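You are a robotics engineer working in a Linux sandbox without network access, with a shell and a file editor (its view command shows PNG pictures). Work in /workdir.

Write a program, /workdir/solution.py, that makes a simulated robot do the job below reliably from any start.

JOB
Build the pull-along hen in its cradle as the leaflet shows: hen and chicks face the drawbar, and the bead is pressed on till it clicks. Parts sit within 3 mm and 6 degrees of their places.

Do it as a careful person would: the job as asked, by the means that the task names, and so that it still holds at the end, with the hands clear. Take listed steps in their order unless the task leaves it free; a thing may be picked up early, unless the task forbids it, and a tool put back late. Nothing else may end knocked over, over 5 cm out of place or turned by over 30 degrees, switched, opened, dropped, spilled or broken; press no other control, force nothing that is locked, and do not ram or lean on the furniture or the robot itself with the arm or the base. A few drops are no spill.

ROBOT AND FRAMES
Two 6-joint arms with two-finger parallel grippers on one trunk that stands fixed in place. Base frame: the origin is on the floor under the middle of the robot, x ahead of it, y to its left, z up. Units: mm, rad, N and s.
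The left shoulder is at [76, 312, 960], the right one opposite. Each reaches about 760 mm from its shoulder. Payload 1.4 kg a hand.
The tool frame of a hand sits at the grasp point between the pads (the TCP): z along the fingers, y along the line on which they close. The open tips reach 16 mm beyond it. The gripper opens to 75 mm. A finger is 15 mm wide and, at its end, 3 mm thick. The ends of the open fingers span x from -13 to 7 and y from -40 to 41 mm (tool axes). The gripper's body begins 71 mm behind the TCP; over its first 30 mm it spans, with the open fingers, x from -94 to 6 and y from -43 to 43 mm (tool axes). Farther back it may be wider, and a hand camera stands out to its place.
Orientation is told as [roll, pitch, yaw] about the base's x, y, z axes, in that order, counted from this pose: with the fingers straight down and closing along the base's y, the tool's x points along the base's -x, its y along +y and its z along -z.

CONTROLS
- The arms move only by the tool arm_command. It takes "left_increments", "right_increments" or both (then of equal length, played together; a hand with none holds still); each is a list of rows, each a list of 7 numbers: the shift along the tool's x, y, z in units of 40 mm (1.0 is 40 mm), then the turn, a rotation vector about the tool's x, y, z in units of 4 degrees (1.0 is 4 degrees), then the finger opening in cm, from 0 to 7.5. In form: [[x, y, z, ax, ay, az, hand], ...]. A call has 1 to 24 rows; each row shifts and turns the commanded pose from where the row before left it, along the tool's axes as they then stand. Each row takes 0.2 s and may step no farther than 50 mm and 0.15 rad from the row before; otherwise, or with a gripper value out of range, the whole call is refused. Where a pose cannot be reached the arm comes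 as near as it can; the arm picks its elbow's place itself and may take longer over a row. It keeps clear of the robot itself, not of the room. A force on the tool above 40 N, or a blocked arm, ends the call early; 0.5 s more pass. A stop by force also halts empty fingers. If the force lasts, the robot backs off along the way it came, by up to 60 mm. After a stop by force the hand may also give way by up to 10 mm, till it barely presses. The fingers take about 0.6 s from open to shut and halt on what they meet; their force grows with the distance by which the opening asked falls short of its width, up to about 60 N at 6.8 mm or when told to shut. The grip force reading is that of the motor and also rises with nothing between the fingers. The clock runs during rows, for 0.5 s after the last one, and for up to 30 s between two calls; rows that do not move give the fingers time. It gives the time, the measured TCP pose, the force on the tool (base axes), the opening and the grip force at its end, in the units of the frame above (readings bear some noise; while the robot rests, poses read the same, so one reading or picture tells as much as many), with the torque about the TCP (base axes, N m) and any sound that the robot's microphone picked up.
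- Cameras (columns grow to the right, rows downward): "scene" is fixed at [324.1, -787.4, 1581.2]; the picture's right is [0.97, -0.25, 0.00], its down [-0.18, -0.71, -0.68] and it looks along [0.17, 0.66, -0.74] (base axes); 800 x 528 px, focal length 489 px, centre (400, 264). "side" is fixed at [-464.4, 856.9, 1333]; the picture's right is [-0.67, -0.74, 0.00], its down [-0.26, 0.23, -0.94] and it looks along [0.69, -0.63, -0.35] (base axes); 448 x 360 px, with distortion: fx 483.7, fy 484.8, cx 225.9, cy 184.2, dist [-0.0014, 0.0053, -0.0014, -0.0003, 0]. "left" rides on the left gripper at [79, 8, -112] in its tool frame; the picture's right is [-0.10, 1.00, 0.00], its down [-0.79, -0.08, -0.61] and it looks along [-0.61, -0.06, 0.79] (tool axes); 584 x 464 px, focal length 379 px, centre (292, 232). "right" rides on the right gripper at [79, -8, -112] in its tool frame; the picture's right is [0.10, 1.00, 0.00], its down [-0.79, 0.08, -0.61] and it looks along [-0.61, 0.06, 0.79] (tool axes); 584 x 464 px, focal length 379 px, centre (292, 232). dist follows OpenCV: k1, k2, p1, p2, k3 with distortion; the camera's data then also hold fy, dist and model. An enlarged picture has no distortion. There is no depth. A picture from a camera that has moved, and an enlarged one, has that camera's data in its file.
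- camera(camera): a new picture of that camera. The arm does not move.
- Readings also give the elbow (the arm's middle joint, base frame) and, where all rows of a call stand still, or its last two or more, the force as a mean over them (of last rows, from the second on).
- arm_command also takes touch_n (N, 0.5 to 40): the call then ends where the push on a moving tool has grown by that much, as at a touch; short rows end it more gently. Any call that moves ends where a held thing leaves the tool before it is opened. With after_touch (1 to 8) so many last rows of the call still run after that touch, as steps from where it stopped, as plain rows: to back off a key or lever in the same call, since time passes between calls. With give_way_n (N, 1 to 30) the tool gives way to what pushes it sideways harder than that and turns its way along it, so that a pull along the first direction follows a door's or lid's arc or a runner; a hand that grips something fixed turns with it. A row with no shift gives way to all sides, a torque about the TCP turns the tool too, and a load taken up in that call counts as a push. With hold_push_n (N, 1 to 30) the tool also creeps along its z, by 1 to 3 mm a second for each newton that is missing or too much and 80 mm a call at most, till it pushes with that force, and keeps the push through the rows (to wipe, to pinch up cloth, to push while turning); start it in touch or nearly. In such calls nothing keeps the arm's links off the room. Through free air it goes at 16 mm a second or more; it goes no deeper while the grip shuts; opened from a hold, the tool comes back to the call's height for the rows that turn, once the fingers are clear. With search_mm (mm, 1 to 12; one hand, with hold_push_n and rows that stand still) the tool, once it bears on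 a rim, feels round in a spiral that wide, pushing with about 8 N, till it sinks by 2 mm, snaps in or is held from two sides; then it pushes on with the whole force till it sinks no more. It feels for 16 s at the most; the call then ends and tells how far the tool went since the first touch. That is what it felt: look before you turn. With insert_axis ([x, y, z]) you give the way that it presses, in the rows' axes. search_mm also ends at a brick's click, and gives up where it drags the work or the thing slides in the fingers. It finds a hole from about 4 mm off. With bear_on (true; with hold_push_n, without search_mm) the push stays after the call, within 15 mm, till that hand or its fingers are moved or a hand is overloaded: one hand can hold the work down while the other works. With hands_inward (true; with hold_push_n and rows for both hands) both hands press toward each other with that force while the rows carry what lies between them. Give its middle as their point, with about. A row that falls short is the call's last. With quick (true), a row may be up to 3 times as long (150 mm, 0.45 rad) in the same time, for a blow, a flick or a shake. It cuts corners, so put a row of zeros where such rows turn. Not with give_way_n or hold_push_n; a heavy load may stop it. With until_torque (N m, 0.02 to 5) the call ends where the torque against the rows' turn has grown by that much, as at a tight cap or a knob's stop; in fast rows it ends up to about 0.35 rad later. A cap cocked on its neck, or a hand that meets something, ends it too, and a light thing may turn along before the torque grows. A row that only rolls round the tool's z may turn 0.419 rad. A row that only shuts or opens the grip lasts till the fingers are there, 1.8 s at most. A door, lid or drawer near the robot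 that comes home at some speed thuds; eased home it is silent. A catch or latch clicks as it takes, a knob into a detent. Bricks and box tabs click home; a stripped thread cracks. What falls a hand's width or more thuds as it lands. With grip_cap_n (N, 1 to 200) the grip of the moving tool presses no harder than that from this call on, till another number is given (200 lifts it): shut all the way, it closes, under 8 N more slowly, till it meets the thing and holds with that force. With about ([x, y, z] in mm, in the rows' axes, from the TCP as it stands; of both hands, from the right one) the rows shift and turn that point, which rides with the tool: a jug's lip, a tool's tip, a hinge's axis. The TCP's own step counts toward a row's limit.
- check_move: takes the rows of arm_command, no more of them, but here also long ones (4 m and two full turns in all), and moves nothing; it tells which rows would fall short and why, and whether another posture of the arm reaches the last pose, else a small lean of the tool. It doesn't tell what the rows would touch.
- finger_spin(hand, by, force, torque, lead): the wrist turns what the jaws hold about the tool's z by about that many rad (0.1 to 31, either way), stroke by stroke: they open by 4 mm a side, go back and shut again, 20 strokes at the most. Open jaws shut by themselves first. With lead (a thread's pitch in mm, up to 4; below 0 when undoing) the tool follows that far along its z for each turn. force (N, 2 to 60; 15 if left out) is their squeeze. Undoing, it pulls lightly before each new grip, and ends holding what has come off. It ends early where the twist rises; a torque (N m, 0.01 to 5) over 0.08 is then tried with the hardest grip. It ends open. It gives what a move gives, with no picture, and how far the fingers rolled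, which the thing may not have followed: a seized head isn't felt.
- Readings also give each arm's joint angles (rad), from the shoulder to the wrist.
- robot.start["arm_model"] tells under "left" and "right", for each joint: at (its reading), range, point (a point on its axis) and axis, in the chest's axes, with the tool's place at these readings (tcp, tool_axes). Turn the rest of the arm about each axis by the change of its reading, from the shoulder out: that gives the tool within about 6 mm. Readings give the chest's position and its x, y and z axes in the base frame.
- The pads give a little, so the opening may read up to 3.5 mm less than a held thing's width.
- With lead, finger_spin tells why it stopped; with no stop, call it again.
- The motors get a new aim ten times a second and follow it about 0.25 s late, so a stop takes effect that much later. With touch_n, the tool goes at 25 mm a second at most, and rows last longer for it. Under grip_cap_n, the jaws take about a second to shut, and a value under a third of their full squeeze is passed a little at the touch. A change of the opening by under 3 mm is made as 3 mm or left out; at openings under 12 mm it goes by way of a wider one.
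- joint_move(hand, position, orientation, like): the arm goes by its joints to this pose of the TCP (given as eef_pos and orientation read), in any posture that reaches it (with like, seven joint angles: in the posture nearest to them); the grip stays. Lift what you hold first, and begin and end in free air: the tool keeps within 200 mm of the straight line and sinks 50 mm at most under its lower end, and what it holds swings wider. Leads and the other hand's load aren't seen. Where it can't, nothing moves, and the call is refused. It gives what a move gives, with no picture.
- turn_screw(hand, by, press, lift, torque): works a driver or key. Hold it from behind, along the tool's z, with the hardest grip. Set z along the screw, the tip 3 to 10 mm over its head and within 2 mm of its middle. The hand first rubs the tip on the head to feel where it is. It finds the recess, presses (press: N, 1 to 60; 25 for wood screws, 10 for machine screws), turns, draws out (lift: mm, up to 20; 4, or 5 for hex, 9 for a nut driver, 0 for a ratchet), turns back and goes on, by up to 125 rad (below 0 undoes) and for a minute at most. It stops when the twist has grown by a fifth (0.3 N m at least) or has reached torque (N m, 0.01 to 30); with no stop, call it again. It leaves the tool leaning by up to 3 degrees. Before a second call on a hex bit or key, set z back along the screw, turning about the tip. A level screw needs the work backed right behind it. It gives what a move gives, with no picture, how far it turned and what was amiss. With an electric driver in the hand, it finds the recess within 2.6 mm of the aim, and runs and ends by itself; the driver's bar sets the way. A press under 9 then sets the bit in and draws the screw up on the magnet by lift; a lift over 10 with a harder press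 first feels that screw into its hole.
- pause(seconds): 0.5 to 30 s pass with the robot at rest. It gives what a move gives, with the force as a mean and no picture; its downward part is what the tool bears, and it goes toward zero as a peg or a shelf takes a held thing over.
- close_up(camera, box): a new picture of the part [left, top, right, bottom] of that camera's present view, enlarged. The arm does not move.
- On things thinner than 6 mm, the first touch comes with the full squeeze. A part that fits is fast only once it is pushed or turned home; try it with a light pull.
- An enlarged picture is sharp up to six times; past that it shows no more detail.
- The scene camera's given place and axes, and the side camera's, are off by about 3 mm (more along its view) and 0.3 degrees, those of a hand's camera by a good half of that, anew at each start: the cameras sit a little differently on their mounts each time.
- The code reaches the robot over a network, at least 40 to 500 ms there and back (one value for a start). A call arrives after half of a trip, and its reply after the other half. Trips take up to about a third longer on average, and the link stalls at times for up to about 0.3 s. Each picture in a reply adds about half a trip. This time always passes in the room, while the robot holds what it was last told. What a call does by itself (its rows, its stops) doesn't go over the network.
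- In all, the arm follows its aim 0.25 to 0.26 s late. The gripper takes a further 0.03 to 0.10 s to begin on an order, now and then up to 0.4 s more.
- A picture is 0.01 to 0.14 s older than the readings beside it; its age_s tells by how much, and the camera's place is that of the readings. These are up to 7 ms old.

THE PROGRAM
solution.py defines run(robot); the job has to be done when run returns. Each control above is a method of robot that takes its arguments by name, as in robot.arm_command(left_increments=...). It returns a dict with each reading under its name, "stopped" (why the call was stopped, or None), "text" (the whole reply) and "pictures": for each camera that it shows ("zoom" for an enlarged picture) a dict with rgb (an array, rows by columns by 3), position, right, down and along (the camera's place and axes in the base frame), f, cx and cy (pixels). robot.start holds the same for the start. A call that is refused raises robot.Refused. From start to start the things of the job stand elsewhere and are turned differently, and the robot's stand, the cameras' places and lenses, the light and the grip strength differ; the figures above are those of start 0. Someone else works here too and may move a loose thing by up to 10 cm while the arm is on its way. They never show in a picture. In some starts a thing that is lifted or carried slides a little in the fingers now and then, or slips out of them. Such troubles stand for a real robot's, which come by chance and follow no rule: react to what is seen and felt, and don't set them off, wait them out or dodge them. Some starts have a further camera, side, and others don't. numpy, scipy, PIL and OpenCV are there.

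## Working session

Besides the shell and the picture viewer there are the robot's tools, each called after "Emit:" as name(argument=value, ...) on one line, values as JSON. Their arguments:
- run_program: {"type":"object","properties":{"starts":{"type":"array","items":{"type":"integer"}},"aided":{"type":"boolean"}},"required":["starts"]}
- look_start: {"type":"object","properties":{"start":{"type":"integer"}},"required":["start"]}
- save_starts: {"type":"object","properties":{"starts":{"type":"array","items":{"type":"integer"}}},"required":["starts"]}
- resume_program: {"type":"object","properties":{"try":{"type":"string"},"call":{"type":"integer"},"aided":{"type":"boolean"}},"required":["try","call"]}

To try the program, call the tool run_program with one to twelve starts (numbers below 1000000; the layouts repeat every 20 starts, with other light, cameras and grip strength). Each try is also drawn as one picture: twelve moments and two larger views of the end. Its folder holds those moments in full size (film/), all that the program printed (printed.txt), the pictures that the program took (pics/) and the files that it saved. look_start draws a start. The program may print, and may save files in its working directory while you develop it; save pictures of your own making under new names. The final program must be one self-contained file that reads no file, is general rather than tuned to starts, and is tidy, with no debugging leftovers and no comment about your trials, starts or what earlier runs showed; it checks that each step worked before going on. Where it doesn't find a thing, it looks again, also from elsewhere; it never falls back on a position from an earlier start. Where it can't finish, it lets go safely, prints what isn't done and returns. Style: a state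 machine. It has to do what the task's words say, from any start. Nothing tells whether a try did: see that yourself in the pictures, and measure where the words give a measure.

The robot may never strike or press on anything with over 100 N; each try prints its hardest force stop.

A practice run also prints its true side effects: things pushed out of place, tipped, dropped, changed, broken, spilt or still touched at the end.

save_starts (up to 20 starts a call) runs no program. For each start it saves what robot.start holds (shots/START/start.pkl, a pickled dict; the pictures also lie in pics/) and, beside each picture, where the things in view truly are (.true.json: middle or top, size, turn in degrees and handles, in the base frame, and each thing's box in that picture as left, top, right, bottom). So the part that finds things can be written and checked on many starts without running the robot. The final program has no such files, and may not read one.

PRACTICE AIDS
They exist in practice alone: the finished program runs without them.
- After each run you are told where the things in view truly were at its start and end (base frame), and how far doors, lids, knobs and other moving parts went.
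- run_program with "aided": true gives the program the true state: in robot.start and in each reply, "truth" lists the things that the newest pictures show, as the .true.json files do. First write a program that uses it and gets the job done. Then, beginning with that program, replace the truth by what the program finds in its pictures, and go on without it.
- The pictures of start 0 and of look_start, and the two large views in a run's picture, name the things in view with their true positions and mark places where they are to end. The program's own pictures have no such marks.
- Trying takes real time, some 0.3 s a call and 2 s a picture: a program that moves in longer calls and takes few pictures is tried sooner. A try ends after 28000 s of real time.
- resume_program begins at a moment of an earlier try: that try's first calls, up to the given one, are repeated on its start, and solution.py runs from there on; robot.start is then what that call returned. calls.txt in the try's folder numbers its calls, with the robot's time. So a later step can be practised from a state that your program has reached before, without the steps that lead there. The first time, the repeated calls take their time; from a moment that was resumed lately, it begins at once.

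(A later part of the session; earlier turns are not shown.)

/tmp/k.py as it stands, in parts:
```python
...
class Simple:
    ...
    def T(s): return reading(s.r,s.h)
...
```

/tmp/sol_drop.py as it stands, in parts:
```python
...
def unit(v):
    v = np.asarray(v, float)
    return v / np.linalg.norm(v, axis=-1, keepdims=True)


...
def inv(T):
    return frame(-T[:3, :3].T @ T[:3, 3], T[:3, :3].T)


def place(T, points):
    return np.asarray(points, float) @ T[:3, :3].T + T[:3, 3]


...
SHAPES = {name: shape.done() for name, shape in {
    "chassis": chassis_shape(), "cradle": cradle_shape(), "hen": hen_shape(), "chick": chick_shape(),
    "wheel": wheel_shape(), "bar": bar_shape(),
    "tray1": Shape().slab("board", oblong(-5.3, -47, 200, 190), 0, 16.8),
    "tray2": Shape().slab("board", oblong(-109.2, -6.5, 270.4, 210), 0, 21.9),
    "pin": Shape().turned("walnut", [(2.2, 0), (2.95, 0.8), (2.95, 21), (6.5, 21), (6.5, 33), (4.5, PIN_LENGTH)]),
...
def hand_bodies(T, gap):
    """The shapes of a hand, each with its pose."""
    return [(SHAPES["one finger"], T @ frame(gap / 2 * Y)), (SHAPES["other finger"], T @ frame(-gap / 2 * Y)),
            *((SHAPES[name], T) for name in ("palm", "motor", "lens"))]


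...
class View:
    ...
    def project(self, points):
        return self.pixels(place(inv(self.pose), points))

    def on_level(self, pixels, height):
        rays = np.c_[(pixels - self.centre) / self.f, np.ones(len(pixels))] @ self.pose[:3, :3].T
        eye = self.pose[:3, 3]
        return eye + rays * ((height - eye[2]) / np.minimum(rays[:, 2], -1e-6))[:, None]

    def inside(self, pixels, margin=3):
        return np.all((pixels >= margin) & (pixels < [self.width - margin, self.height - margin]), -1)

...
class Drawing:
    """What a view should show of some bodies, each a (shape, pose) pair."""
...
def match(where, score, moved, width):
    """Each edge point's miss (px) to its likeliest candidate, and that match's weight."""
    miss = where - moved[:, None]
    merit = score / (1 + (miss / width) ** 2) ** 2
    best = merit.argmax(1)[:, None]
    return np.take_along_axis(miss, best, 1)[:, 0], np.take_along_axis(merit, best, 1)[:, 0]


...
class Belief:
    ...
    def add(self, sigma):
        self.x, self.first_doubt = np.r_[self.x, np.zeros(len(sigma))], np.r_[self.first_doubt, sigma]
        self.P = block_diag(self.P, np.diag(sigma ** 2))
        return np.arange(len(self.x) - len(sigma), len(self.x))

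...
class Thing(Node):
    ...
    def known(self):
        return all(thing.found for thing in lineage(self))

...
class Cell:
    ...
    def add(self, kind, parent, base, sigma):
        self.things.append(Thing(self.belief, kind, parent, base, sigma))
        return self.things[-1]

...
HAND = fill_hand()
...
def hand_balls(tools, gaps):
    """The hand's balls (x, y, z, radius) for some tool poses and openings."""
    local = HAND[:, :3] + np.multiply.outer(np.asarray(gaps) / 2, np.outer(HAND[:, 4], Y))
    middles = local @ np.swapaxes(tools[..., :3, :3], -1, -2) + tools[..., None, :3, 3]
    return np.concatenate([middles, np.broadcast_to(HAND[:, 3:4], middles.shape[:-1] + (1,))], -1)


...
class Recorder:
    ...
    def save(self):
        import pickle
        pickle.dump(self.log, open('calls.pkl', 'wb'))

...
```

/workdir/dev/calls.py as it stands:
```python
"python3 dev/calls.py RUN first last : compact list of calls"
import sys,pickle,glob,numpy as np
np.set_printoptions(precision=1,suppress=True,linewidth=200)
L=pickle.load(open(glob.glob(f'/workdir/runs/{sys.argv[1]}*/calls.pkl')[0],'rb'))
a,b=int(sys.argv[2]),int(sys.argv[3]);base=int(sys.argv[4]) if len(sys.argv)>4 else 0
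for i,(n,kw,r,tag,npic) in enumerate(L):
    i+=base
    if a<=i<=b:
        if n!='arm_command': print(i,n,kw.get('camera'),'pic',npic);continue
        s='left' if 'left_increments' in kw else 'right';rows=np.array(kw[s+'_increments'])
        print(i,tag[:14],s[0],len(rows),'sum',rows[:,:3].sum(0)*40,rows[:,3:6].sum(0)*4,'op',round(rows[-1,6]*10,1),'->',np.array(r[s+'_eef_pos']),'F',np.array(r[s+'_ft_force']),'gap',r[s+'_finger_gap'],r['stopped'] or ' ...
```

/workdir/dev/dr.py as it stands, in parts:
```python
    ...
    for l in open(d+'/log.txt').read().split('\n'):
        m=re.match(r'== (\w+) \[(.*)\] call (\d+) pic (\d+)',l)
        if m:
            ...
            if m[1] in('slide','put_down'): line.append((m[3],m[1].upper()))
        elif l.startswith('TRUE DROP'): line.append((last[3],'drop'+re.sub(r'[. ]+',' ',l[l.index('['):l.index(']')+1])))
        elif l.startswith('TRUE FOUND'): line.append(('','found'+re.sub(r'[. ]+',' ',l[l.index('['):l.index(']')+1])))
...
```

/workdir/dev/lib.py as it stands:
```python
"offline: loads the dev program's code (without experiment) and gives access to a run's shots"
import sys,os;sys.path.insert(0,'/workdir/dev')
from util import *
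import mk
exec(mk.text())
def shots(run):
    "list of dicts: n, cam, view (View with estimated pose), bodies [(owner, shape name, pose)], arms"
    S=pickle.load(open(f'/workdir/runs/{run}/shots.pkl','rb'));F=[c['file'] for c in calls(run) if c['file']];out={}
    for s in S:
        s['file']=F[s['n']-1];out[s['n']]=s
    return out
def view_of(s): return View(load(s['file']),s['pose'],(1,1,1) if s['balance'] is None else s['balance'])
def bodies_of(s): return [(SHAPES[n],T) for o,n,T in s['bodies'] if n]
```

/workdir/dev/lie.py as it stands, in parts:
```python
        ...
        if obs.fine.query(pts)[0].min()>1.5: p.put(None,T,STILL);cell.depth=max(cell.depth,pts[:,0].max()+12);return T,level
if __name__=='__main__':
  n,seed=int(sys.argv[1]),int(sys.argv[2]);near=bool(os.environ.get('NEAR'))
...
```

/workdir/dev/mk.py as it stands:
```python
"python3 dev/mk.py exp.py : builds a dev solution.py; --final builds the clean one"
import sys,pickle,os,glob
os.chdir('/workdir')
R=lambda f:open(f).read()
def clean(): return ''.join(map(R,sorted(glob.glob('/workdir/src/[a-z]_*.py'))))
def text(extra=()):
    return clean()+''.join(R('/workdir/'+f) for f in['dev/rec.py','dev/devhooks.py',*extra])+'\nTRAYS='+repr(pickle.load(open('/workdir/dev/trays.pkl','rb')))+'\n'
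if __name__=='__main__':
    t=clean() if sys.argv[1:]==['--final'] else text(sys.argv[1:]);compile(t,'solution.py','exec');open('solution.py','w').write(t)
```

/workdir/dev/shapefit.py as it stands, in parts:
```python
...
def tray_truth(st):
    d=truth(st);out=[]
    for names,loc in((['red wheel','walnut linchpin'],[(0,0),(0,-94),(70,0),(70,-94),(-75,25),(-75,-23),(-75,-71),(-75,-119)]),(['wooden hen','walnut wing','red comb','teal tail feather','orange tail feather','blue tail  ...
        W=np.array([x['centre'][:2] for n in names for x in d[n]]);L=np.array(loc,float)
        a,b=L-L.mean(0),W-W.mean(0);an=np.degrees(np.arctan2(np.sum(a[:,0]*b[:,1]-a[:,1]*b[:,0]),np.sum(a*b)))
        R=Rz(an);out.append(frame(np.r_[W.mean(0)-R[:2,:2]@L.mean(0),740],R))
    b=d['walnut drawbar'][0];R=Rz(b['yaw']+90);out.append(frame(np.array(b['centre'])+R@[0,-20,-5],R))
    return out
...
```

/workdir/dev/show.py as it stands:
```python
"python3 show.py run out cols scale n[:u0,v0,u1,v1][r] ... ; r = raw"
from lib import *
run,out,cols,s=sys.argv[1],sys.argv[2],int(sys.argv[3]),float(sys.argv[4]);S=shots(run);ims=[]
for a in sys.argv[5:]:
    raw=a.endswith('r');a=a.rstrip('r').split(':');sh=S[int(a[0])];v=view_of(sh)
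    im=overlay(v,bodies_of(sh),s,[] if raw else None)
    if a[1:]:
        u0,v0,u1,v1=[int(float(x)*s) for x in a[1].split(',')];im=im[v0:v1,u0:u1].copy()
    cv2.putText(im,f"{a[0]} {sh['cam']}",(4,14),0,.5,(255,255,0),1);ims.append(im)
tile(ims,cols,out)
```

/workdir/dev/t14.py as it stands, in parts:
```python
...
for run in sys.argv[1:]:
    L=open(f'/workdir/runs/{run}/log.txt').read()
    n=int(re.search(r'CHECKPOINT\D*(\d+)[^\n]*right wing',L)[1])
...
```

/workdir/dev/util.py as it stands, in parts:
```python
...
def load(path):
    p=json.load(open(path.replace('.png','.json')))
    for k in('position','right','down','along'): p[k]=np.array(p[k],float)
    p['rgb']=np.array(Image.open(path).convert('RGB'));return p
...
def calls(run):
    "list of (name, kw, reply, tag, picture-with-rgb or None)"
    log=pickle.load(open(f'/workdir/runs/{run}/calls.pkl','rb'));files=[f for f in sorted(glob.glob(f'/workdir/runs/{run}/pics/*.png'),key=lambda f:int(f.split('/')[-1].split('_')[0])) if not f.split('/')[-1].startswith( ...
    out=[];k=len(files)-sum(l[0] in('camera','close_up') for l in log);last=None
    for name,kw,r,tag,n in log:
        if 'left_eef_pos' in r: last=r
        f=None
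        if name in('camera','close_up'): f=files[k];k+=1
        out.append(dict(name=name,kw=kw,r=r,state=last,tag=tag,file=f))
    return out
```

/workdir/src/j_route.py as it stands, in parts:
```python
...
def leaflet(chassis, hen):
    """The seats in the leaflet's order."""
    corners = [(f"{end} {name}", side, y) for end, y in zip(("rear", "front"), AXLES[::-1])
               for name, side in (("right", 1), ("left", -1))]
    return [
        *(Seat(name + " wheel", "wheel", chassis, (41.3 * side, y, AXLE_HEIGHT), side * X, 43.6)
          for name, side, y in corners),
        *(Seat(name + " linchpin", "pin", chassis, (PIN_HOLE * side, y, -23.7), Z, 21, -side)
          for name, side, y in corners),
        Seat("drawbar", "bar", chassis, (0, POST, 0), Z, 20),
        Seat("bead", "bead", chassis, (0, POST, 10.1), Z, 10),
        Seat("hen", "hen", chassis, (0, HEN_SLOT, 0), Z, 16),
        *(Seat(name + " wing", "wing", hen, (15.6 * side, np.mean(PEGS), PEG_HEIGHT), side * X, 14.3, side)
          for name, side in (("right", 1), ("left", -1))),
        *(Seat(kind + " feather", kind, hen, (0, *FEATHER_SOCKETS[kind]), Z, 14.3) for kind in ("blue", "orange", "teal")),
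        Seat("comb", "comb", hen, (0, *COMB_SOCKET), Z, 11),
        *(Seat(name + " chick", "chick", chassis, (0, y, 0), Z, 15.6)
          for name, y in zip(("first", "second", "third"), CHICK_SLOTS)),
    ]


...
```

```bash
cd /workdir; awk '/call 314 /,/call 345/' runs/058_start40/log.txt | cut -c1-150 | head -16; python3 dev/calls.py 058_start40 308 326 | grep -v "camera\|close_up" | cut -c1-150; cd dev; python3 show.py 058_start40 /tmp/a.png 3 0.72 112 113 114 117 118 120
```

```text
== release [front left wheel] call 314 pic 114 cpu 116
    #115 left chassis exp 153 cnt 72 sup 0.65 sure 0.77 det 0.53 d [-1.06 -0.31  2.21  1.22 -2.81 -0.07] sd [0.18 0.4  0.24] 
    #116 right chassis exp 182 cnt 128 sup 0.83 sure 0.83 det 0.83 d [ 0.83  0.25  0.69  0.06  0.31 -0.26] sd [0.12 0.61 0.63] 
    #117 left chassis exp 144 cnt 81 sup 0.76 sure 0.76 det 0.40 d [ 2.2  -1.69  6.13 -1.03  4.5  -0.12] sd [0.32 0.71 0.24] 
    #118 right chassis exp 163 cnt 147 sup 0.84 sure 0.84 det 0.24 d [ 3.69  0.93  2.7   0.4  -2.4  -1.14] sd [0.16 0.9  0.85] 
    #117 left chassis exp 144 cnt 79 sup 0.77 sure 0.77 det 0.47 d [ 3.65 -2.46  7.88 -1.    2.11  0.84] sd [0.26 0.66 0.22] 
    #118 right chassis exp 163 cnt 169 sup 0.97 sure 0.97 det 0.56 d [ 1.49  4.53  9.67  1.57 -5.65 -1.03] sd [0.1  0.71 0.86] 
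    #118 right chassis exp 163 cnt 169 sup 0.97 sure 0.97 det 0.56 d [ 1.49  4.53  9.67  1.57 -5.65 -1.03] sd [0.1  0.71 0.86] 
    #117 left chassis exp 139 cnt 76 sup 0.65 sure 0.70 det 0.66 d [-1.38 -0.47 -1.03  0.47  0.2   0.07] sd [0.26 0.6  0.17] 
    #119 left chassis exp 169 cnt 85 sup 0.75 sure 0.75 det 0.68 d [-2.35 -2.26 -2.84 -0.23  2.22 -0.45] sd [0.28 1.   0.22] 
    #120 right chassis exp 161 cnt 148 sup 0.95 sure 0.95 det 0.88 d [ 0.54 -1.3  -0.24 -0.28  1.24  0.2 ] sd [0.08 0.47 0.47] 
== check [front left wheel] call 325 pic 120 cpu 118
    #121 left chassis exp 319 cnt 58 sup 0.31 sure 0.38 det 0.23 d [-0.11 -0.18  0.39 -0.14 -0.08 -0.  ] sd [0.29 0.45 0.17] 
    #122 right chassis exp 375 cnt 119 sup 0.53 sure 0.65 det 0.19 d [-1.77  0.11 -0.12  0.    0.05 -0.14] sd [0.11 0.53 0.41] 
    #121 left chassis exp 319 cnt 119 sup 0.60 sure 0.60 det 0.34 d [-0.02 -0.44  1.57 -1.89  2.2   0.11] sd [0.34 0.45 0.21] 
    #122 right chassis exp 362 cnt 142 sup 0.78 sure 0.78 det 0.26 d [-0.86  0.29 -2.4  -0.14  0.26 -0.27] sd [0.14 0.47 0.42] 
308 push front lef l 3 sum [ 3.1 -0.1  2.8] [ 0.  -0.2 -0. ] op 0.0 -> [490.6  20.3 796.4] F [-4.6  0.6  4.1] gap 54.2 
309 push front lef l 3 sum [3.2 0.4 2.7] [-0.  -0.1  0. ] op 0.0 -> [495.3  19.8 798.2] F [-3.   0.3  1.8] gap 54.2 
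310 push front lef l 4 sum [ 4.8 -0.6  2.5] [0.2 0.4 0. ] op 0.0 -> [500.2  20.1 798.1] F [-4.6  2.4  6.3] gap 54.2 
311 push front lef l 3 sum [3.8 0.2 2.9] [ 0. -0.  0.] op 0.0 -> [505.1  19.8 797.8] F [-9.3  5.3 11.3] gap 54.2 
315 release front  l 6 sum [-10.6  -0.3  -0.4] [-2.9  1.   1.2] op 0.0 -> [501.7  17.5 803.6] F [-3.   1.4 10.4] gap 54.2 
318 release front  l 6 sum [ 0.7  4.2 -0.4] [-3.7  2.1 -2.3] op 0.0 -> [503.4  17.8 809.1] F [0.5 0.9 7. ] gap 54.2 
321 release front  l 7 sum [-5.2 -0.5  3. ] [-2.   1.8 -5.8] op 0.0 -> [502.2  16.9 806.1] F [-3.2  5.6  6.6] gap 54.2 
324 release front  l 1 sum [0. 0. 0.] [0. 0. 0.] op 62.9 -> [498.6  14.  798.1] F [-1.2  0.   3.3] gap 63.2 
325 release front  l 7 sum [  5.3   6.5 -32.3] [-0.7  1.2 -0.6] op 62.9 -> [479.1  35.7 806.9] F [ 0.3  0.8 -1.5] gap 63.2 
```

View /tmp/a.png

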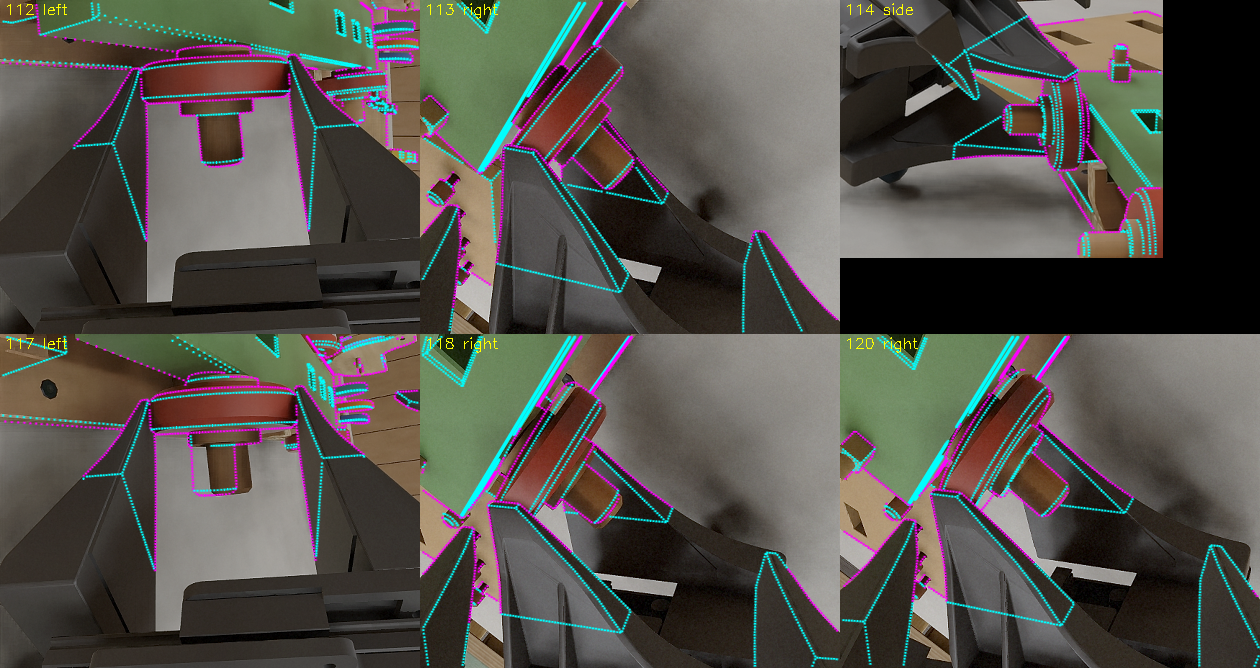

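```bash
cd /workdir/dev; python3 - <<'E'
from lib import *
S=shots('058_start40')
for n,px in((113,(287,207)),(118,(290,208)),(114,(53,184))):
    s=S[n];v=view_of(s);p=v.on_level(np.array([px])/.72,740.)[0];T=s['arms']['left']['pose'];g=s['arms']['left']['gap']
    b=hand_balls(T,g);k=(b[:,2]-b[:,3]).argmin()
    print(n,p,'in tool',place(inv(T),p),'lowest ball',HAND[k],round(b[k,2]-b[k,3],1),'up in tool',T[2,:3])
E
python3 - <<'E'
from PIL import Image
import glob
a=Image.open('/workdir/shots/14/pics/'+[f for f in __import__('os').listdir('/workdir/shots/14/pics') if 'scene.png' in f][0]);print(a.size)
print([ (st,[f for f in __import__('os').listdir(f'/workdir/shots/{st}/pics') if 'side.png' in f]) for st in range(8)])
E
```

```text
113 [425.22  57.27 740.  ] in tool [-57.72 -70.   -44.33] lowest ball [-82.35 -15.35 -59.9   12.23  -1.  ] 751.9 up in tool [ 0.26  0.88 -0.4 ]
118 [420.83  71.14 740.  ] in tool [-52.43 -78.4  -70.  ] lowest ball [-82.35 -15.35 -59.9   12.23  -1.  ] 749.4 up in tool [ 0.3   0.92 -0.25]
114 [419.83  69.58 740.  ] in tool [-55.63 -76.06 -56.15] lowest ball [-82.35 -15.35 -59.9   12.23  -1.  ] 751.9 up in tool [ 0.26  0.88 -0.4 ]
(800, 528)
[(0, ['000_side.png']), (1, ['000_side.png']), (2, ['000_side.png']), (3, ['000_side.png']), (4, ['000_side.png']), (5, ['000_side.png']), (6, ['000_side.png']), (7, ['000_side.png'])]
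```

```bash
cd /workdir/dev; python3 - <<'E'
from lib import *
from PIL import Image
found=[]
for run in('058_start40','058_start42','058_start45','058_start44'):
  S=shots(run)
  for n,s in S.items():
    if s['cam'] not in('left','right') or 'zoom' in s['file']: continue
    o='left' if s['cam']=='right' else 'right';T=s['arms'][o]['pose'];g=s['arms'][o]['gap']
    P=place(inv(s['pose'])@T,[(-55,-85,-57),(-55,85,-57),(-55,0,-120),(0,0,0)])
    px=P[:,:2]/P[:,2:]*379
    if (P[:,2]>60).all() and (np.abs(px[:,0])<285).all() and (px[:,1]>-225).all() and (px[:,1]<60).all():
        d=unit(place(inv(T),s['pose'][:3,3])-[-55,0,-57]);found.append((P[:,2].mean()*(1+2*abs(d[1])),run,n,round(g),d.round(1),s,o))
found.sort(key=lambda f:f[0]);tiles=[];seen=set()
for f in found:
    key=(f[3]//15,f[4][0]>0)
    if key in seen: continue
    seen.add(key);print(f[:5]);s,o=f[5:];v=view_of(s);T=s['arms'][o]['pose']
    im=(255*(v.rgb/255)**.5).astype(np.uint8);c=v.project(place(T,np.array([[-45,0,-60.]])))[0];r=379*115/np.linalg.norm(place(T,[-45,0,-60])-s['pose'][:3,3]);k=200/r
    im=cv2.warpAffine(im,np.array([[k,0,200-k*c[0]],[0,k,200-k*c[1]]]),(400,400),flags=cv2.INTER_CUBIC)
    for sh,P in hand_bodies(T,f[3])[:3]:
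        q=(v.project(place(P,sh.points))-c)*k+200
        for a,b in sh.edges: cv2.line(im,tuple(q[a].astype(int)),tuple(q[b].astype(int)),(0,255,0),1)
    tiles.append(im)
tiles=(tiles+[tiles[0]*0]*6)[:6]
Image.fromarray(np.vstack([np.hstack(tiles[:3]),np.hstack(tiles[3:])])).save('/tmp/a.png')
E
```

```text
(np.float64(270.10567335911986), '058_start45', 154, 4, array([ 0. , -0.1,  1. ]))
(np.float64(284.2939523195084), '058_start40', 1601, 38, array([0.5, 0. , 0.9]))
(np.float64(287.78960890084704), '058_start45', 156, 4, array([ 0.1, -0.1,  1. ]))
(np.float64(288.4566488682953), '058_start40', 1599, 51, array([0.5, 0. , 0.9]))
(np.float64(294.576081121624), '058_start44', 91, 66, array([-0.2,  0.1,  1. ]))
(np.float64(747.4737476482176), '058_start40', 1618, 75, array([0.4, 0.9, 0.1]))
```

View /tmp/a.png

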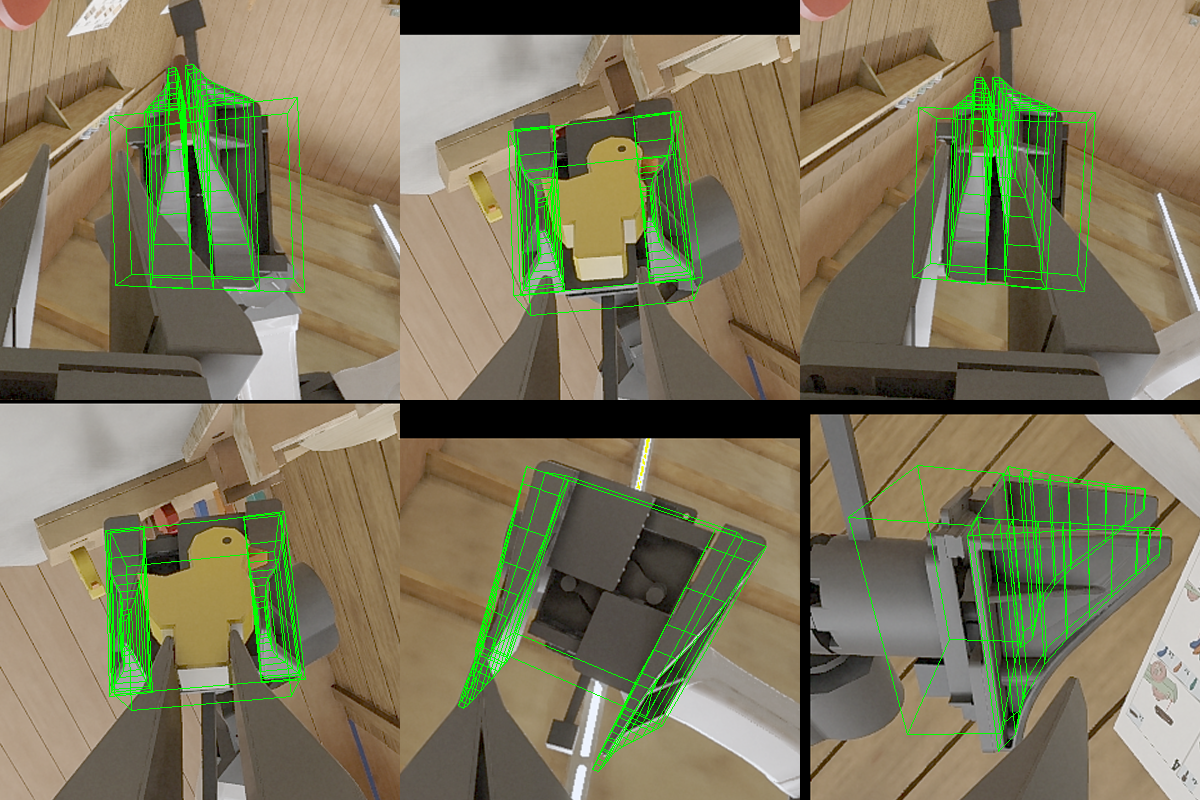

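```bash
cd /workdir; grep -h "   found" runs/058_start40/log.txt | cut -c1-420; python3 -c "
import pickle
for k,v in pickle.load(open('dev/trays.pkl','rb')).items(): print(k,[round(x) for x in v[3]],end='; ')"; echo; grep -l MISSING runs/05*/log.txt
```

```text
   found [('cradle', [549.6, -100.3, 796.6], np.float64(-0.1)), ('tray1', [576.1, 336.8, 739.9], np.float64(18.5)), ('tray2', [634.4, -454.5, 740.1], np.float64(-9.1)), ('bar', [385.4, 232.0, 740.1], np.float64(-10.3)), 'bead MISSING']
(389.0, 251.0) [410, 70]; (379.0, 311.0) [417, 223]; (451.0, 236.0) [499, 161]; (371.0, 292.0) [462, 106]; (423.0, 296.0) [364, 74]; (410.0, 244.0) [413, 146]; (374.0, 319.0) [380, 123]; (386.0, 309.0) [403, 204]; (462.0, 344.0) [351, 121]; (454.0, 188.0) [437, 103]; (397.0, 293.0) [363, 97]; (474.0, 223.0) [416, 241]; (469.0, 339.0) [405, 161]; (418.0, 251.0) [365, 46]; (370.0, 274.0) [380, 45]; (405.0, 300.0) [400, 142]; (405.0, 251.0) [509, 116]; (414.0, 282.0) [425, 188]; (360.0, 282.0) [431, 75]; (397.0, 299.0) [374, 150]; 
runs/053_start35/log.txt
runs/058_start40/log.txt
```

```bash
cd /workdir; sed -n 1,14p src/c_shape.py; sed -n 1,152p src/e_vision.py; sed -n 245,350p src/e_vision.py; sed -n 1,64p src/f_belief.py | grep -v '^$'
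```

```text
# ---------------------------------------------------------------- shapes

PAINTS = {
    "green": (84, 120, 60), "red": (150, 38, 28), "walnut": (74, 44, 32),
    "beech": (172, 122, 74), "birch": (160, 132, 88), "board": (150, 112, 64),
    "teal": (32, 94, 73), "orange": (172, 78, 22), "blue": (42, 58, 116),
    "yellow": (170, 138, 24), "bead": (52, 88, 118), "cradle": (140, 92, 54),
    "dark": (36, 34, 34),
}
PAINT_NAMES = list(PAINTS)




# ---------------------------------------------------------------- seeing

NEAR = 12.0
OPPONENT = np.array([[0.45, 0.65, 0.35], [1.0, -1.0, 0.0], [0.4, 0.4, -0.8]], np.float32)


def hues(rgb):
    """Two numbers for a colour's kind and strength, and its brightness. Bright paint looks paler."""
    r, g, b = np.moveaxis(np.asarray(rgb, np.float32), -1, 0)
    light = (r + g + b) / 3
    scale = (1 + light / 110) / (3 * light + 24)
    return np.stack([(r - g) * scale, (r + g - 2 * b) * 0.58 * scale, light], -1)


PAINT_HUES = hues(list(PAINTS.values()))


def likeness(colour, paint):
    """How well hues match paints, 0 to 1. Glare weakens a colour, and shade says little of it."""
    u, v, light = np.moveaxis(colour, -1, 0)
    aim_u, aim_v, aim_light = np.moveaxis(PAINT_HUES[paint], -1, 0)
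    strength, noise = np.hypot(aim_u, aim_v), 0.025 + 2.4 / (light + 5)
    along = (u * aim_u + v * aim_v) / strength - strength
    across = (u * aim_v - v * aim_u) / strength
    misfit = ((along / (noise + np.where(along < 0, 0.25, 0.35) * strength)) ** 2
              + (across / (0.8 * noise + 0.09 * strength)) ** 2
              + (np.maximum(light - aim_light - 55, 0) / 22) ** 2)
    return (1 + misfit / 6) ** -4


class View:
    """A picture, with the camera's place in whatever frame the things are given in."""

    def __init__(self, picture, pose=None, balance=(1, 1, 1)):
        self.rgb = picture["rgb"].astype(np.float32) * np.asarray(balance, np.float32)
        self.height, self.width = self.rgb.shape[:2]
        self.f = picture["f"]
        self.centre = np.array([picture["cx"], picture["cy"]]) - 0.5
        self.pose = camera_pose(picture) if pose is None else pose

    def pixels(self, points):
        """Pixels of points in the camera's frame."""
        return self.centre + self.f * points[..., :2] / np.maximum(points[..., 2:], 1e-3)

    def project(self, points):
        return self.pixels(place(inv(self.pose), points))

    def on_level(self, pixels, height):
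        rays = np.c_[(pixels - self.centre) / self.f, np.ones(len(pixels))] @ self.pose[:3, :3].T
        eye = self.pose[:3, 3]
        return eye + rays * ((height - eye[2]) / np.minimum(rays[:, 2], -1e-6))[:, None]

    def inside(self, pixels, margin=3):
        return np.all((pixels >= margin) & (pixels < [self.width - margin, self.height - margin]), -1)

    def sample(self, pixels):
        flat = pixels.reshape(len(pixels), -1, 2).astype(np.float32)
        got = cv2.remap(self.rgb, flat, None, cv2.INTER_LINEAR, borderMode=cv2.BORDER_REPLICATE)
        return got.reshape(pixels.shape[:-1] + (3,))


def camera_pose(picture):
    u, _, vt = np.linalg.svd(np.column_stack([picture[k] for k in ("right", "down", "along")]))
    return frame(picture["position"], u @ vt)


def in_front(loop):
    """The part of a polygon that lies before the camera."""
    kept = []
    for a, b in zip(loop, np.roll(loop, -1, 0)):
        if a[2] >= NEAR:
            kept.append(a)
        if (a[2] >= NEAR) != (b[2] >= NEAR):
            kept.append(a + (b - a) * (NEAR - a[2]) / (b[2] - a[2]))
    return np.array(kept).reshape(-1, 3)


class Drawing:
    """What a view should show of some bodies, each a (shape, pose) pair."""

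    def __init__(self, view, bodies, chosen=None, backdrop=None):
        self.view, self.bodies = view, bodies
        if backdrop is None:
            self.nearness = np.zeros((view.height, view.width), np.float32)
            self.face = np.zeros((view.height, view.width), np.int32)
            self.planes, self.owners, self.paints = [np.array([[0, 0, -1, -1e9]])], [[-1]], [[-1]]
        else:
            self.nearness, self.face = backdrop.nearness.copy(), backdrop.face.copy()
            self.planes, self.owners, self.paints = [backdrop.planes], [backdrop.owners], [backdrop.paints]
        self.across = ((np.arange(view.width) - view.centre[0]) / view.f).astype(np.float32)
        self.down = ((np.arange(view.height) - view.centre[1]) / view.f).astype(np.float32)
        for number in range(len(bodies)) if chosen is None else chosen:
            self._draw(number, bodies[number][0], inv(view.pose) @ bodies[number][1])
        self.planes, self.owners, self.paints = map(np.concatenate, (self.planes, self.owners, self.paints))

    def _draw(self, number, shape, T):
        view = self.view
        points = place(T, shape.points)
        pixels = view.pixels(points)
        whole = points[:, 2].min() >= NEAR
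        if points[:, 2].max() < NEAR or (whole and (
                np.any(pixels.max(0) < 0) or np.any(pixels.min(0) > [view.width, view.height]))):
            return
        normals = shape.normals @ T[:3, :3].T
        reach = (normals * place(T, shape.anchors)).sum(1)
        first = sum(len(planes) for planes in self.planes)
        self.planes.append(np.c_[normals, reach])
        self.owners.append(np.full(len(reach), number))
        self.paints.append(shape.paints)
        fixed = np.round(np.clip(pixels, -1e6, 1e6) * 16).astype(np.int32)
        for face in np.nonzero(reach < -1e-6)[0]:
            loops = shape.loops[face]
            if whole or points[loops[0], 2].min() >= NEAR:
                polygons = [fixed[loop] for loop in loops]
            else:
                polygons = [np.round(view.pixels(in_front(points[loop])) * 16).astype(np.int32)
                            for loop in loops]
                polygons = [p for p in polygons if len(p)]
                if not polygons:
                    continue
            u, v, w, h = cv2.boundingRect(polygons[0])
            u0, v0 = max(u >> 4, 0), max(v >> 4, 0)
            u1, v1 = min(((u + w) >> 4) + 2, view.width), min(((v + h) >> 4) + 2, view.height)
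            if u0 >= u1 or v0 >= v1:
                continue
            mask = np.zeros((v1 - v0, u1 - u0), np.uint8)
            corner = np.array([u0 << 4, v0 << 4], np.int32)
            cv2.fillPoly(mask, [p - corner for p in polygons], 1, shift=4)
            a, b, c = (normals[face] / reach[face]).tolist()
            near = a * self.across[u0:u1] + (b * self.down[v0:v1, None] + c)
            np.minimum(near, 1 / max(points[loops[0], 2].min(), NEAR), out=near)
            box = np.s_[v0:v1, u0:u1]
            wins = (near > self.nearness[box]) & mask.view(bool)
            self.nearness[box][wins] = near[wins]
            self.face[box][wins] = first + face

    def at(self, pixels):
        """The face that lies in front at each pixel."""
        u, v = np.moveaxis(np.round(np.clip(pixels, -1, 1e5)).astype(int), -1, 0)
        return self.face[np.clip(v, 0, self.view.height - 1), np.clip(u, 0, self.view.width - 1)]

    def cover(self, numbers, most=500):
        """The share of some bodies' visible surface that has their colour in the picture."""
        v, u = np.nonzero(np.isin(self.owners, numbers)[self.face[::2, ::2]])
        if not len(v):
            return 0.0
        v, u = (2 * index[np.linspace(0, len(index) - 1, most).astype(int)] for index in (v, u))
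        return np.mean(likeness(hues(self.view.rgb[v, u]), self.paints[self.face[v, u]]) > 0.15)

    def edges(self, number, spacing=5.0, most=700):
    return shifts[total.argmax()]


def motion_rows(view, T, edges):
    """How each edge point moves across its edge (px) with a small step of the body's frame T."""
    C = inv(view.pose) @ T
    p = place(C, edges["point"])
    pull = np.c_[edges["normal"], -(edges["normal"] * p[:, :2]).sum(1) / p[:, 2]] * view.f / p[:, 2:]
    pull = pull @ C[:3, :3]
    return np.c_[pull, np.cross(edges["point"], pull)]


def match(where, score, moved, width):
    """Each edge point's miss (px) to its likeliest candidate, and that match's weight."""
    miss = where - moved[:, None]
    merit = score / (1 + (miss / width) ** 2) ** 2
    best = merit.argmax(1)[:, None]
    return np.take_along_axis(miss, best, 1)[:, 0], np.take_along_axis(merit, best, 1)[:, 0]


class Fit:
    """Lays some bodies, which move as one, on the edges seen in a view.

    pivot is a frame that moves with them, and covariance tells how far it may be off along its
    own axes. The last touch goes by the leading bodies alone, if enough of them shows.
    The result is pose, where the pivot is seen; information and pull are what the picture alone
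    says about it; support is the share of the outline that was found, detail that of all edges,
    and sureness also counts a patch of the right colour that stands out from its surroundings.
    """

    def __init__(self, view, bodies, movers, pivot, covariance, leaders=None):
        self.view, self.bodies, self.movers = view, bodies, list(movers)
        self.prior = np.linalg.inv(covariance)
        self.start = self.pose = pivot
        self.information, self.pull = np.zeros((6, 6)), np.zeros(6)
        self.count, self.support, self.detail, self.sureness = 0, 0.0, 0.0, 0.0
        self.backdrop = Drawing(view, bodies, set(range(len(bodies))) - set(self.movers))
        edges = self._edges()
        self.expected = int(edges["outline"].sum())
        if self.expected < 6:
            return
        rows = motion_rows(view, pivot, edges)
        doubt = np.sqrt(np.percentile(((rows @ covariance) * rows).sum(1), 80))
        if doubt > 4:
            self._jump(edges, rows, min(3 * doubt, 90))
        for reach, blur, width in [(12, 1.5, 3.5)] * (int(doubt > 2) + int(doubt > 12)) + [(6, 1.2, 2.0)]:
            self._refine(edges if self.pose is pivot else self._edges(), reach, blur, width)
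        edges = self._edges()
        leading = np.isin(edges["body"], leaders or self.movers)
        if (leading & edges["outline"]).sum() > 50:
            edges = picked(edges, leading)
        self._refine(edges, 3, 1.0, 0.8)
        if self.count:
            rim = picked(edges, edges["outline"])
            around = view.sample((rim["pixel"] + 6 * rim["normal"])[:, None])[:, 0]
            cover = self.drawing.cover(self.movers)
            stands_out = cover - np.mean(likeness(hues(around), rim["paint"]) > 0.15)
            self.sureness = max(self.support * min(1, cover / 0.6), min(stands_out, 3 * self.support))

    def _edges(self):
        motion = self.pose @ inv(self.start)
        bodies = [(shape, motion @ T if i in self.movers else T)
                  for i, (shape, T) in enumerate(self.bodies)]
        self.drawing = Drawing(self.view, bodies, self.movers, self.backdrop)
        parts = [self.drawing.edges(i) for i in self.movers]
        for i, edges in zip(self.movers, parts):
            edges["point"] = place(inv(self.pose) @ bodies[i][1], edges["point"])
            edges["body"] = np.full(len(edges["point"]), i)
        return {key: np.concatenate([p[key] for p in parts]) for key in parts[0]}

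    def _step(self, information, pull):
        return np.linalg.solve(information + self.prior, pull + self.prior @ offset(self.pose, self.start))

    def _jump(self, edges, rows, reach):
        shift = best_shift(self.view, edges, reach, max(2.0, reach / 18))
        weight = 2.0 / len(rows)
        self.pose = nudged(self.pose, self._step(weight * rows.T @ rows,
                                                 weight * rows.T @ (edges["normal"] @ shift)))

    def _refine(self, edges, reach, blur, width):
        if width > 3:
            edges = picked(edges, edges["outline"])
        if edges["outline"].sum() < 4:
            self.count, self.support = 0, 0.0
            return
        where, score = edge_candidates(self.view, edges, reach, blur)
        rows = motion_rows(self.view, self.pose, edges)
        # A whole outline may seem a little too wide or too narrow; that tells nothing of its distance.
        swell = edges["outline"] * np.hypot(0.3, 0.08 * self.view.f / edges["depth"])
        moved = np.zeros(len(rows))
        for blur_of_match in np.geomspace(0.7 * reach, width, 7):
            miss, merit = match(where, score, moved, blur_of_match)
            weight = 0.5 * merit / (0.5 * blur_of_match + 0.4) ** 2
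            seen = miss + moved
            link, size = rows.T @ (weight * swell), 1 + weight @ swell ** 2
            information = rows.T @ (rows * weight[:, None]) - np.outer(link, link) / size
            pull = rows.T @ (weight * seen) - link * (weight @ (swell * seen)) / size
            step = self._step(information, pull)
            moved = rows @ step
            moved += swell * (weight @ (swell * (seen - moved))) / size
        self.information = information
        self.pull = pull + information @ offset(self.start, self.pose)
        self.pose = nudged(self.pose, step)
        hit = match(where, score, moved, 2.0)[1] > 0.12
        self.count = int((hit & edges["outline"]).sum())
        self.support, self.detail = self.count / edges["outline"].sum(), hit.mean()
# ---------------------------------------------------------------- estimating
class Belief:
    """One Kalman filter over the errors of the arms, the cameras and the things."""
    def __init__(self):
        self.x, self.P, self.first_doubt = np.zeros(0), np.zeros((0, 0)), np.zeros(0)
    def add(self, sigma):
        self.x, self.first_doubt = np.r_[self.x, np.zeros(len(sigma))], np.r_[self.first_doubt, sigma]
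        self.P = block_diag(self.P, np.diag(sigma ** 2))
        return np.arange(len(self.x) - len(sigma), len(self.x))
    def fade(self, index, keep, sigma):
        """Keeps a share of what is known of some errors, and adds new doubt: sigmas or a covariance."""
        keep = np.ones(len(index)) * keep
        self.x[index] *= keep
        self.P[index] *= keep[:, None]
        self.P[:, index] *= keep
        self.P[np.ix_(index, index)] += np.diag(sigma ** 2) if sigma.ndim == 1 else sigma
    def learn(self, rows, information, pull, floor):
        """Takes in a measurement of rows @ x that is never better than floor."""
        damping = np.linalg.inv(np.eye(len(rows)) + information * floor ** 2)
        information, pull = damping @ information, damping @ pull
        across = self.P @ rows.T
        gain = across @ np.linalg.inv(np.eye(len(rows)) + information @ rows @ across)
        self.x += gain @ pull
        self.P -= gain @ information @ across.T
        self.P = (self.P + self.P.T) / 2
class Node:
    """A frame that rides on another, or on the floor, at a roughly known place."""
    def __init__(self, belief, parent, base, sigma):
        self.belief, self.parent, self.base = belief, parent, base
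        self.index = belief.add(sigma)
    @property
    def local(self):
        return nudged(self.base, self.belief.x[self.index])
    @property
    def pose(self):
        return self.local if self.parent is None else self.parent.pose @ self.local
    def rows(self):
        """How the frame's twist follows the errors."""
        rows = np.zeros((6, len(self.belief.x))) if self.parent is None else self.parent.rows()
        rows[:, self.index] += twists(self.pose)
        return rows
def relative_rows(node, other, at):
    """How a frame on one node moves against another node with the errors, along its own axes."""
    return twists(inv(at)) @ (node.rows() - (0 if other is None else other.rows()))
def doubt_between(node, other, at):
    rows = relative_rows(node, other, at)
    return rows @ node.belief.P @ rows.T
```

```bash
cd /workdir/dev; cat > cases.py <<'E'
"search episodes of drop runs: (run, kind, first pic, last pic, true centre)"
from lib import *
import re,glob
np.set_printoptions(precision=2,suppress=True,linewidth=200)
TN=dict(wheel='red wheel',pin='walnut linchpin',bar='walnut drawbar',hen='wooden hen',wing='walnut wing',comb='red comb',teal='teal tail feather',orange='orange tail feather',blue='blue tail feather',chick='wooden chick',bead='?')
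def kind_of(seat): 
    w=seat.split();return {'linchpin':'pin','drawbar':'bar','feather':w[0]}.get(w[-1],w[-1])
def episodes(run):
    L=open(f'/workdir/runs/{run}/log.txt').read().split('\n');C=pickle.load(open(f'/workdir/runs/{run}/calls.pkl','rb'));S=shots(run)
    H=[(m[1],m[2],int(m[3]),int(m[4])) if m else ('DROP',) for l in L for m in [re.match(r'== (\w+) \[(.*)\] call (\d+) pic (\d+)',l)] if m or l.startswith('TRUE DROP')]
    out=[]
    for i,h in enumerate(H[:-1]):
        if h[0]=='search' and H[i-2][0]=='DROP':
            kind=kind_of(h[1]);a,b=h[3]+1,H[i+1][3];known=[place(T,SHAPES[n].middle) for o,n,T in S[a-1]['bodies'] if n==kind and np.linalg.norm(T[:3,3]-S[a-1]['arms']['left']['pose'][:3,3])>0]
            held=min(range(len(known)),key=lambda k:min(np.linalg.norm(known[k]-A['pose'][:3,3]) for A in S[a-1]['arms'].values() if A['gap']<62));known.pop(held);c=None
            for call in C[h[2]+1:H[i+1][2]+1]:
                tr=call[2].get('truth') or [];tr=tr['things'] if isinstance(tr,dict) else tr
                for t in tr:
                    if t['name']==TN[kind] and all(np.linalg.norm(k-t['centre'])>12 for k in known): c=t
            out.append(dict(run=run,seat=h[1],kind=kind,a=a,b=b,call=h[2],true=c,S={n:S[n] for n in range(a,b+1)},known=known))
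    return out
if __name__=='__main__':
    E=[e for d in sorted(glob.glob('/workdir/runs/058*')) for e in episodes(d.split('/')[-1])];pickle.dump(E,open('/workdir/dev/ep058.pkl','wb'))
    from PIL import Image
    tiles=[]
    for i,e in enumerate(E):
        if not e['true'] or e['true']['centre'][2]<700: continue
        c=np.array(e['true']['centre']);best=None
        for n,s in e['S'].items():
            v=view_of(s);p=v.project(c[None]);d=place(inv(v.pose),c)[2]
            if d>50 and v.inside(p,20)[0]:
                D=Drawing(v,[(SHAPES[k],T) for o,k,T in s['bodies'] if k and k!=e['kind']]);u=p[0].astype(int)
                q=v.f/d*(1 if D.nearness[u[1],u[0]]<1/(d-15) else .01)
                if best is None or q>best[0]: best=q,v,p[0],v.f/d
        if best is None: continue
        _,v,p,sc=best;k=100/(sc*(SHAPES[e['kind']].radius+28))
        im=cv2.warpAffine((255*(np.clip(v.rgb,0,255)/255)**.8).astype(np.uint8),np.array([[k,0,100-k*p[0]],[0,k,90-k*p[1]]]),(200,180),flags=cv2.INTER_CUBIC)
        cv2.putText(im,f"{i} {e['kind']}",(2,12),0,.45,(255,255,0));tiles.append(im)
    tiles+=[tiles[0]*0]*(-len(tiles)%7);Image.fromarray(np.vstack([np.hstack(tiles[i:i+7]) for i in range(0,len(tiles),7)])).save('/tmp/a.png');print(len(E),E[0]['true'])
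E
python3 cases.py
```

```text
Traceback (most recent call last):
  File "/workdir/dev/cases.py", line 23, in <module>
    E=[e for d in sorted(glob.glob('/workdir/runs/058*')) for e in episodes(d.split('/')[-1])];pickle.dump(E,open('/workdir/dev/ep058.pkl','wb'))
                                                                   ~~~~~~~~^^^^^^^^^^^^^^^^^^
  File "/workdir/dev/cases.py", line 15, in episodes
    held=min(range(len(known)),key=lambda k:min(np.linalg.norm(known[k]-A['pose'][:3,3]) for A in S[a-1]['arms'].values() if A['gap']<62));known.pop(held);c=None
ValueError: min() iterable argument is empty
```

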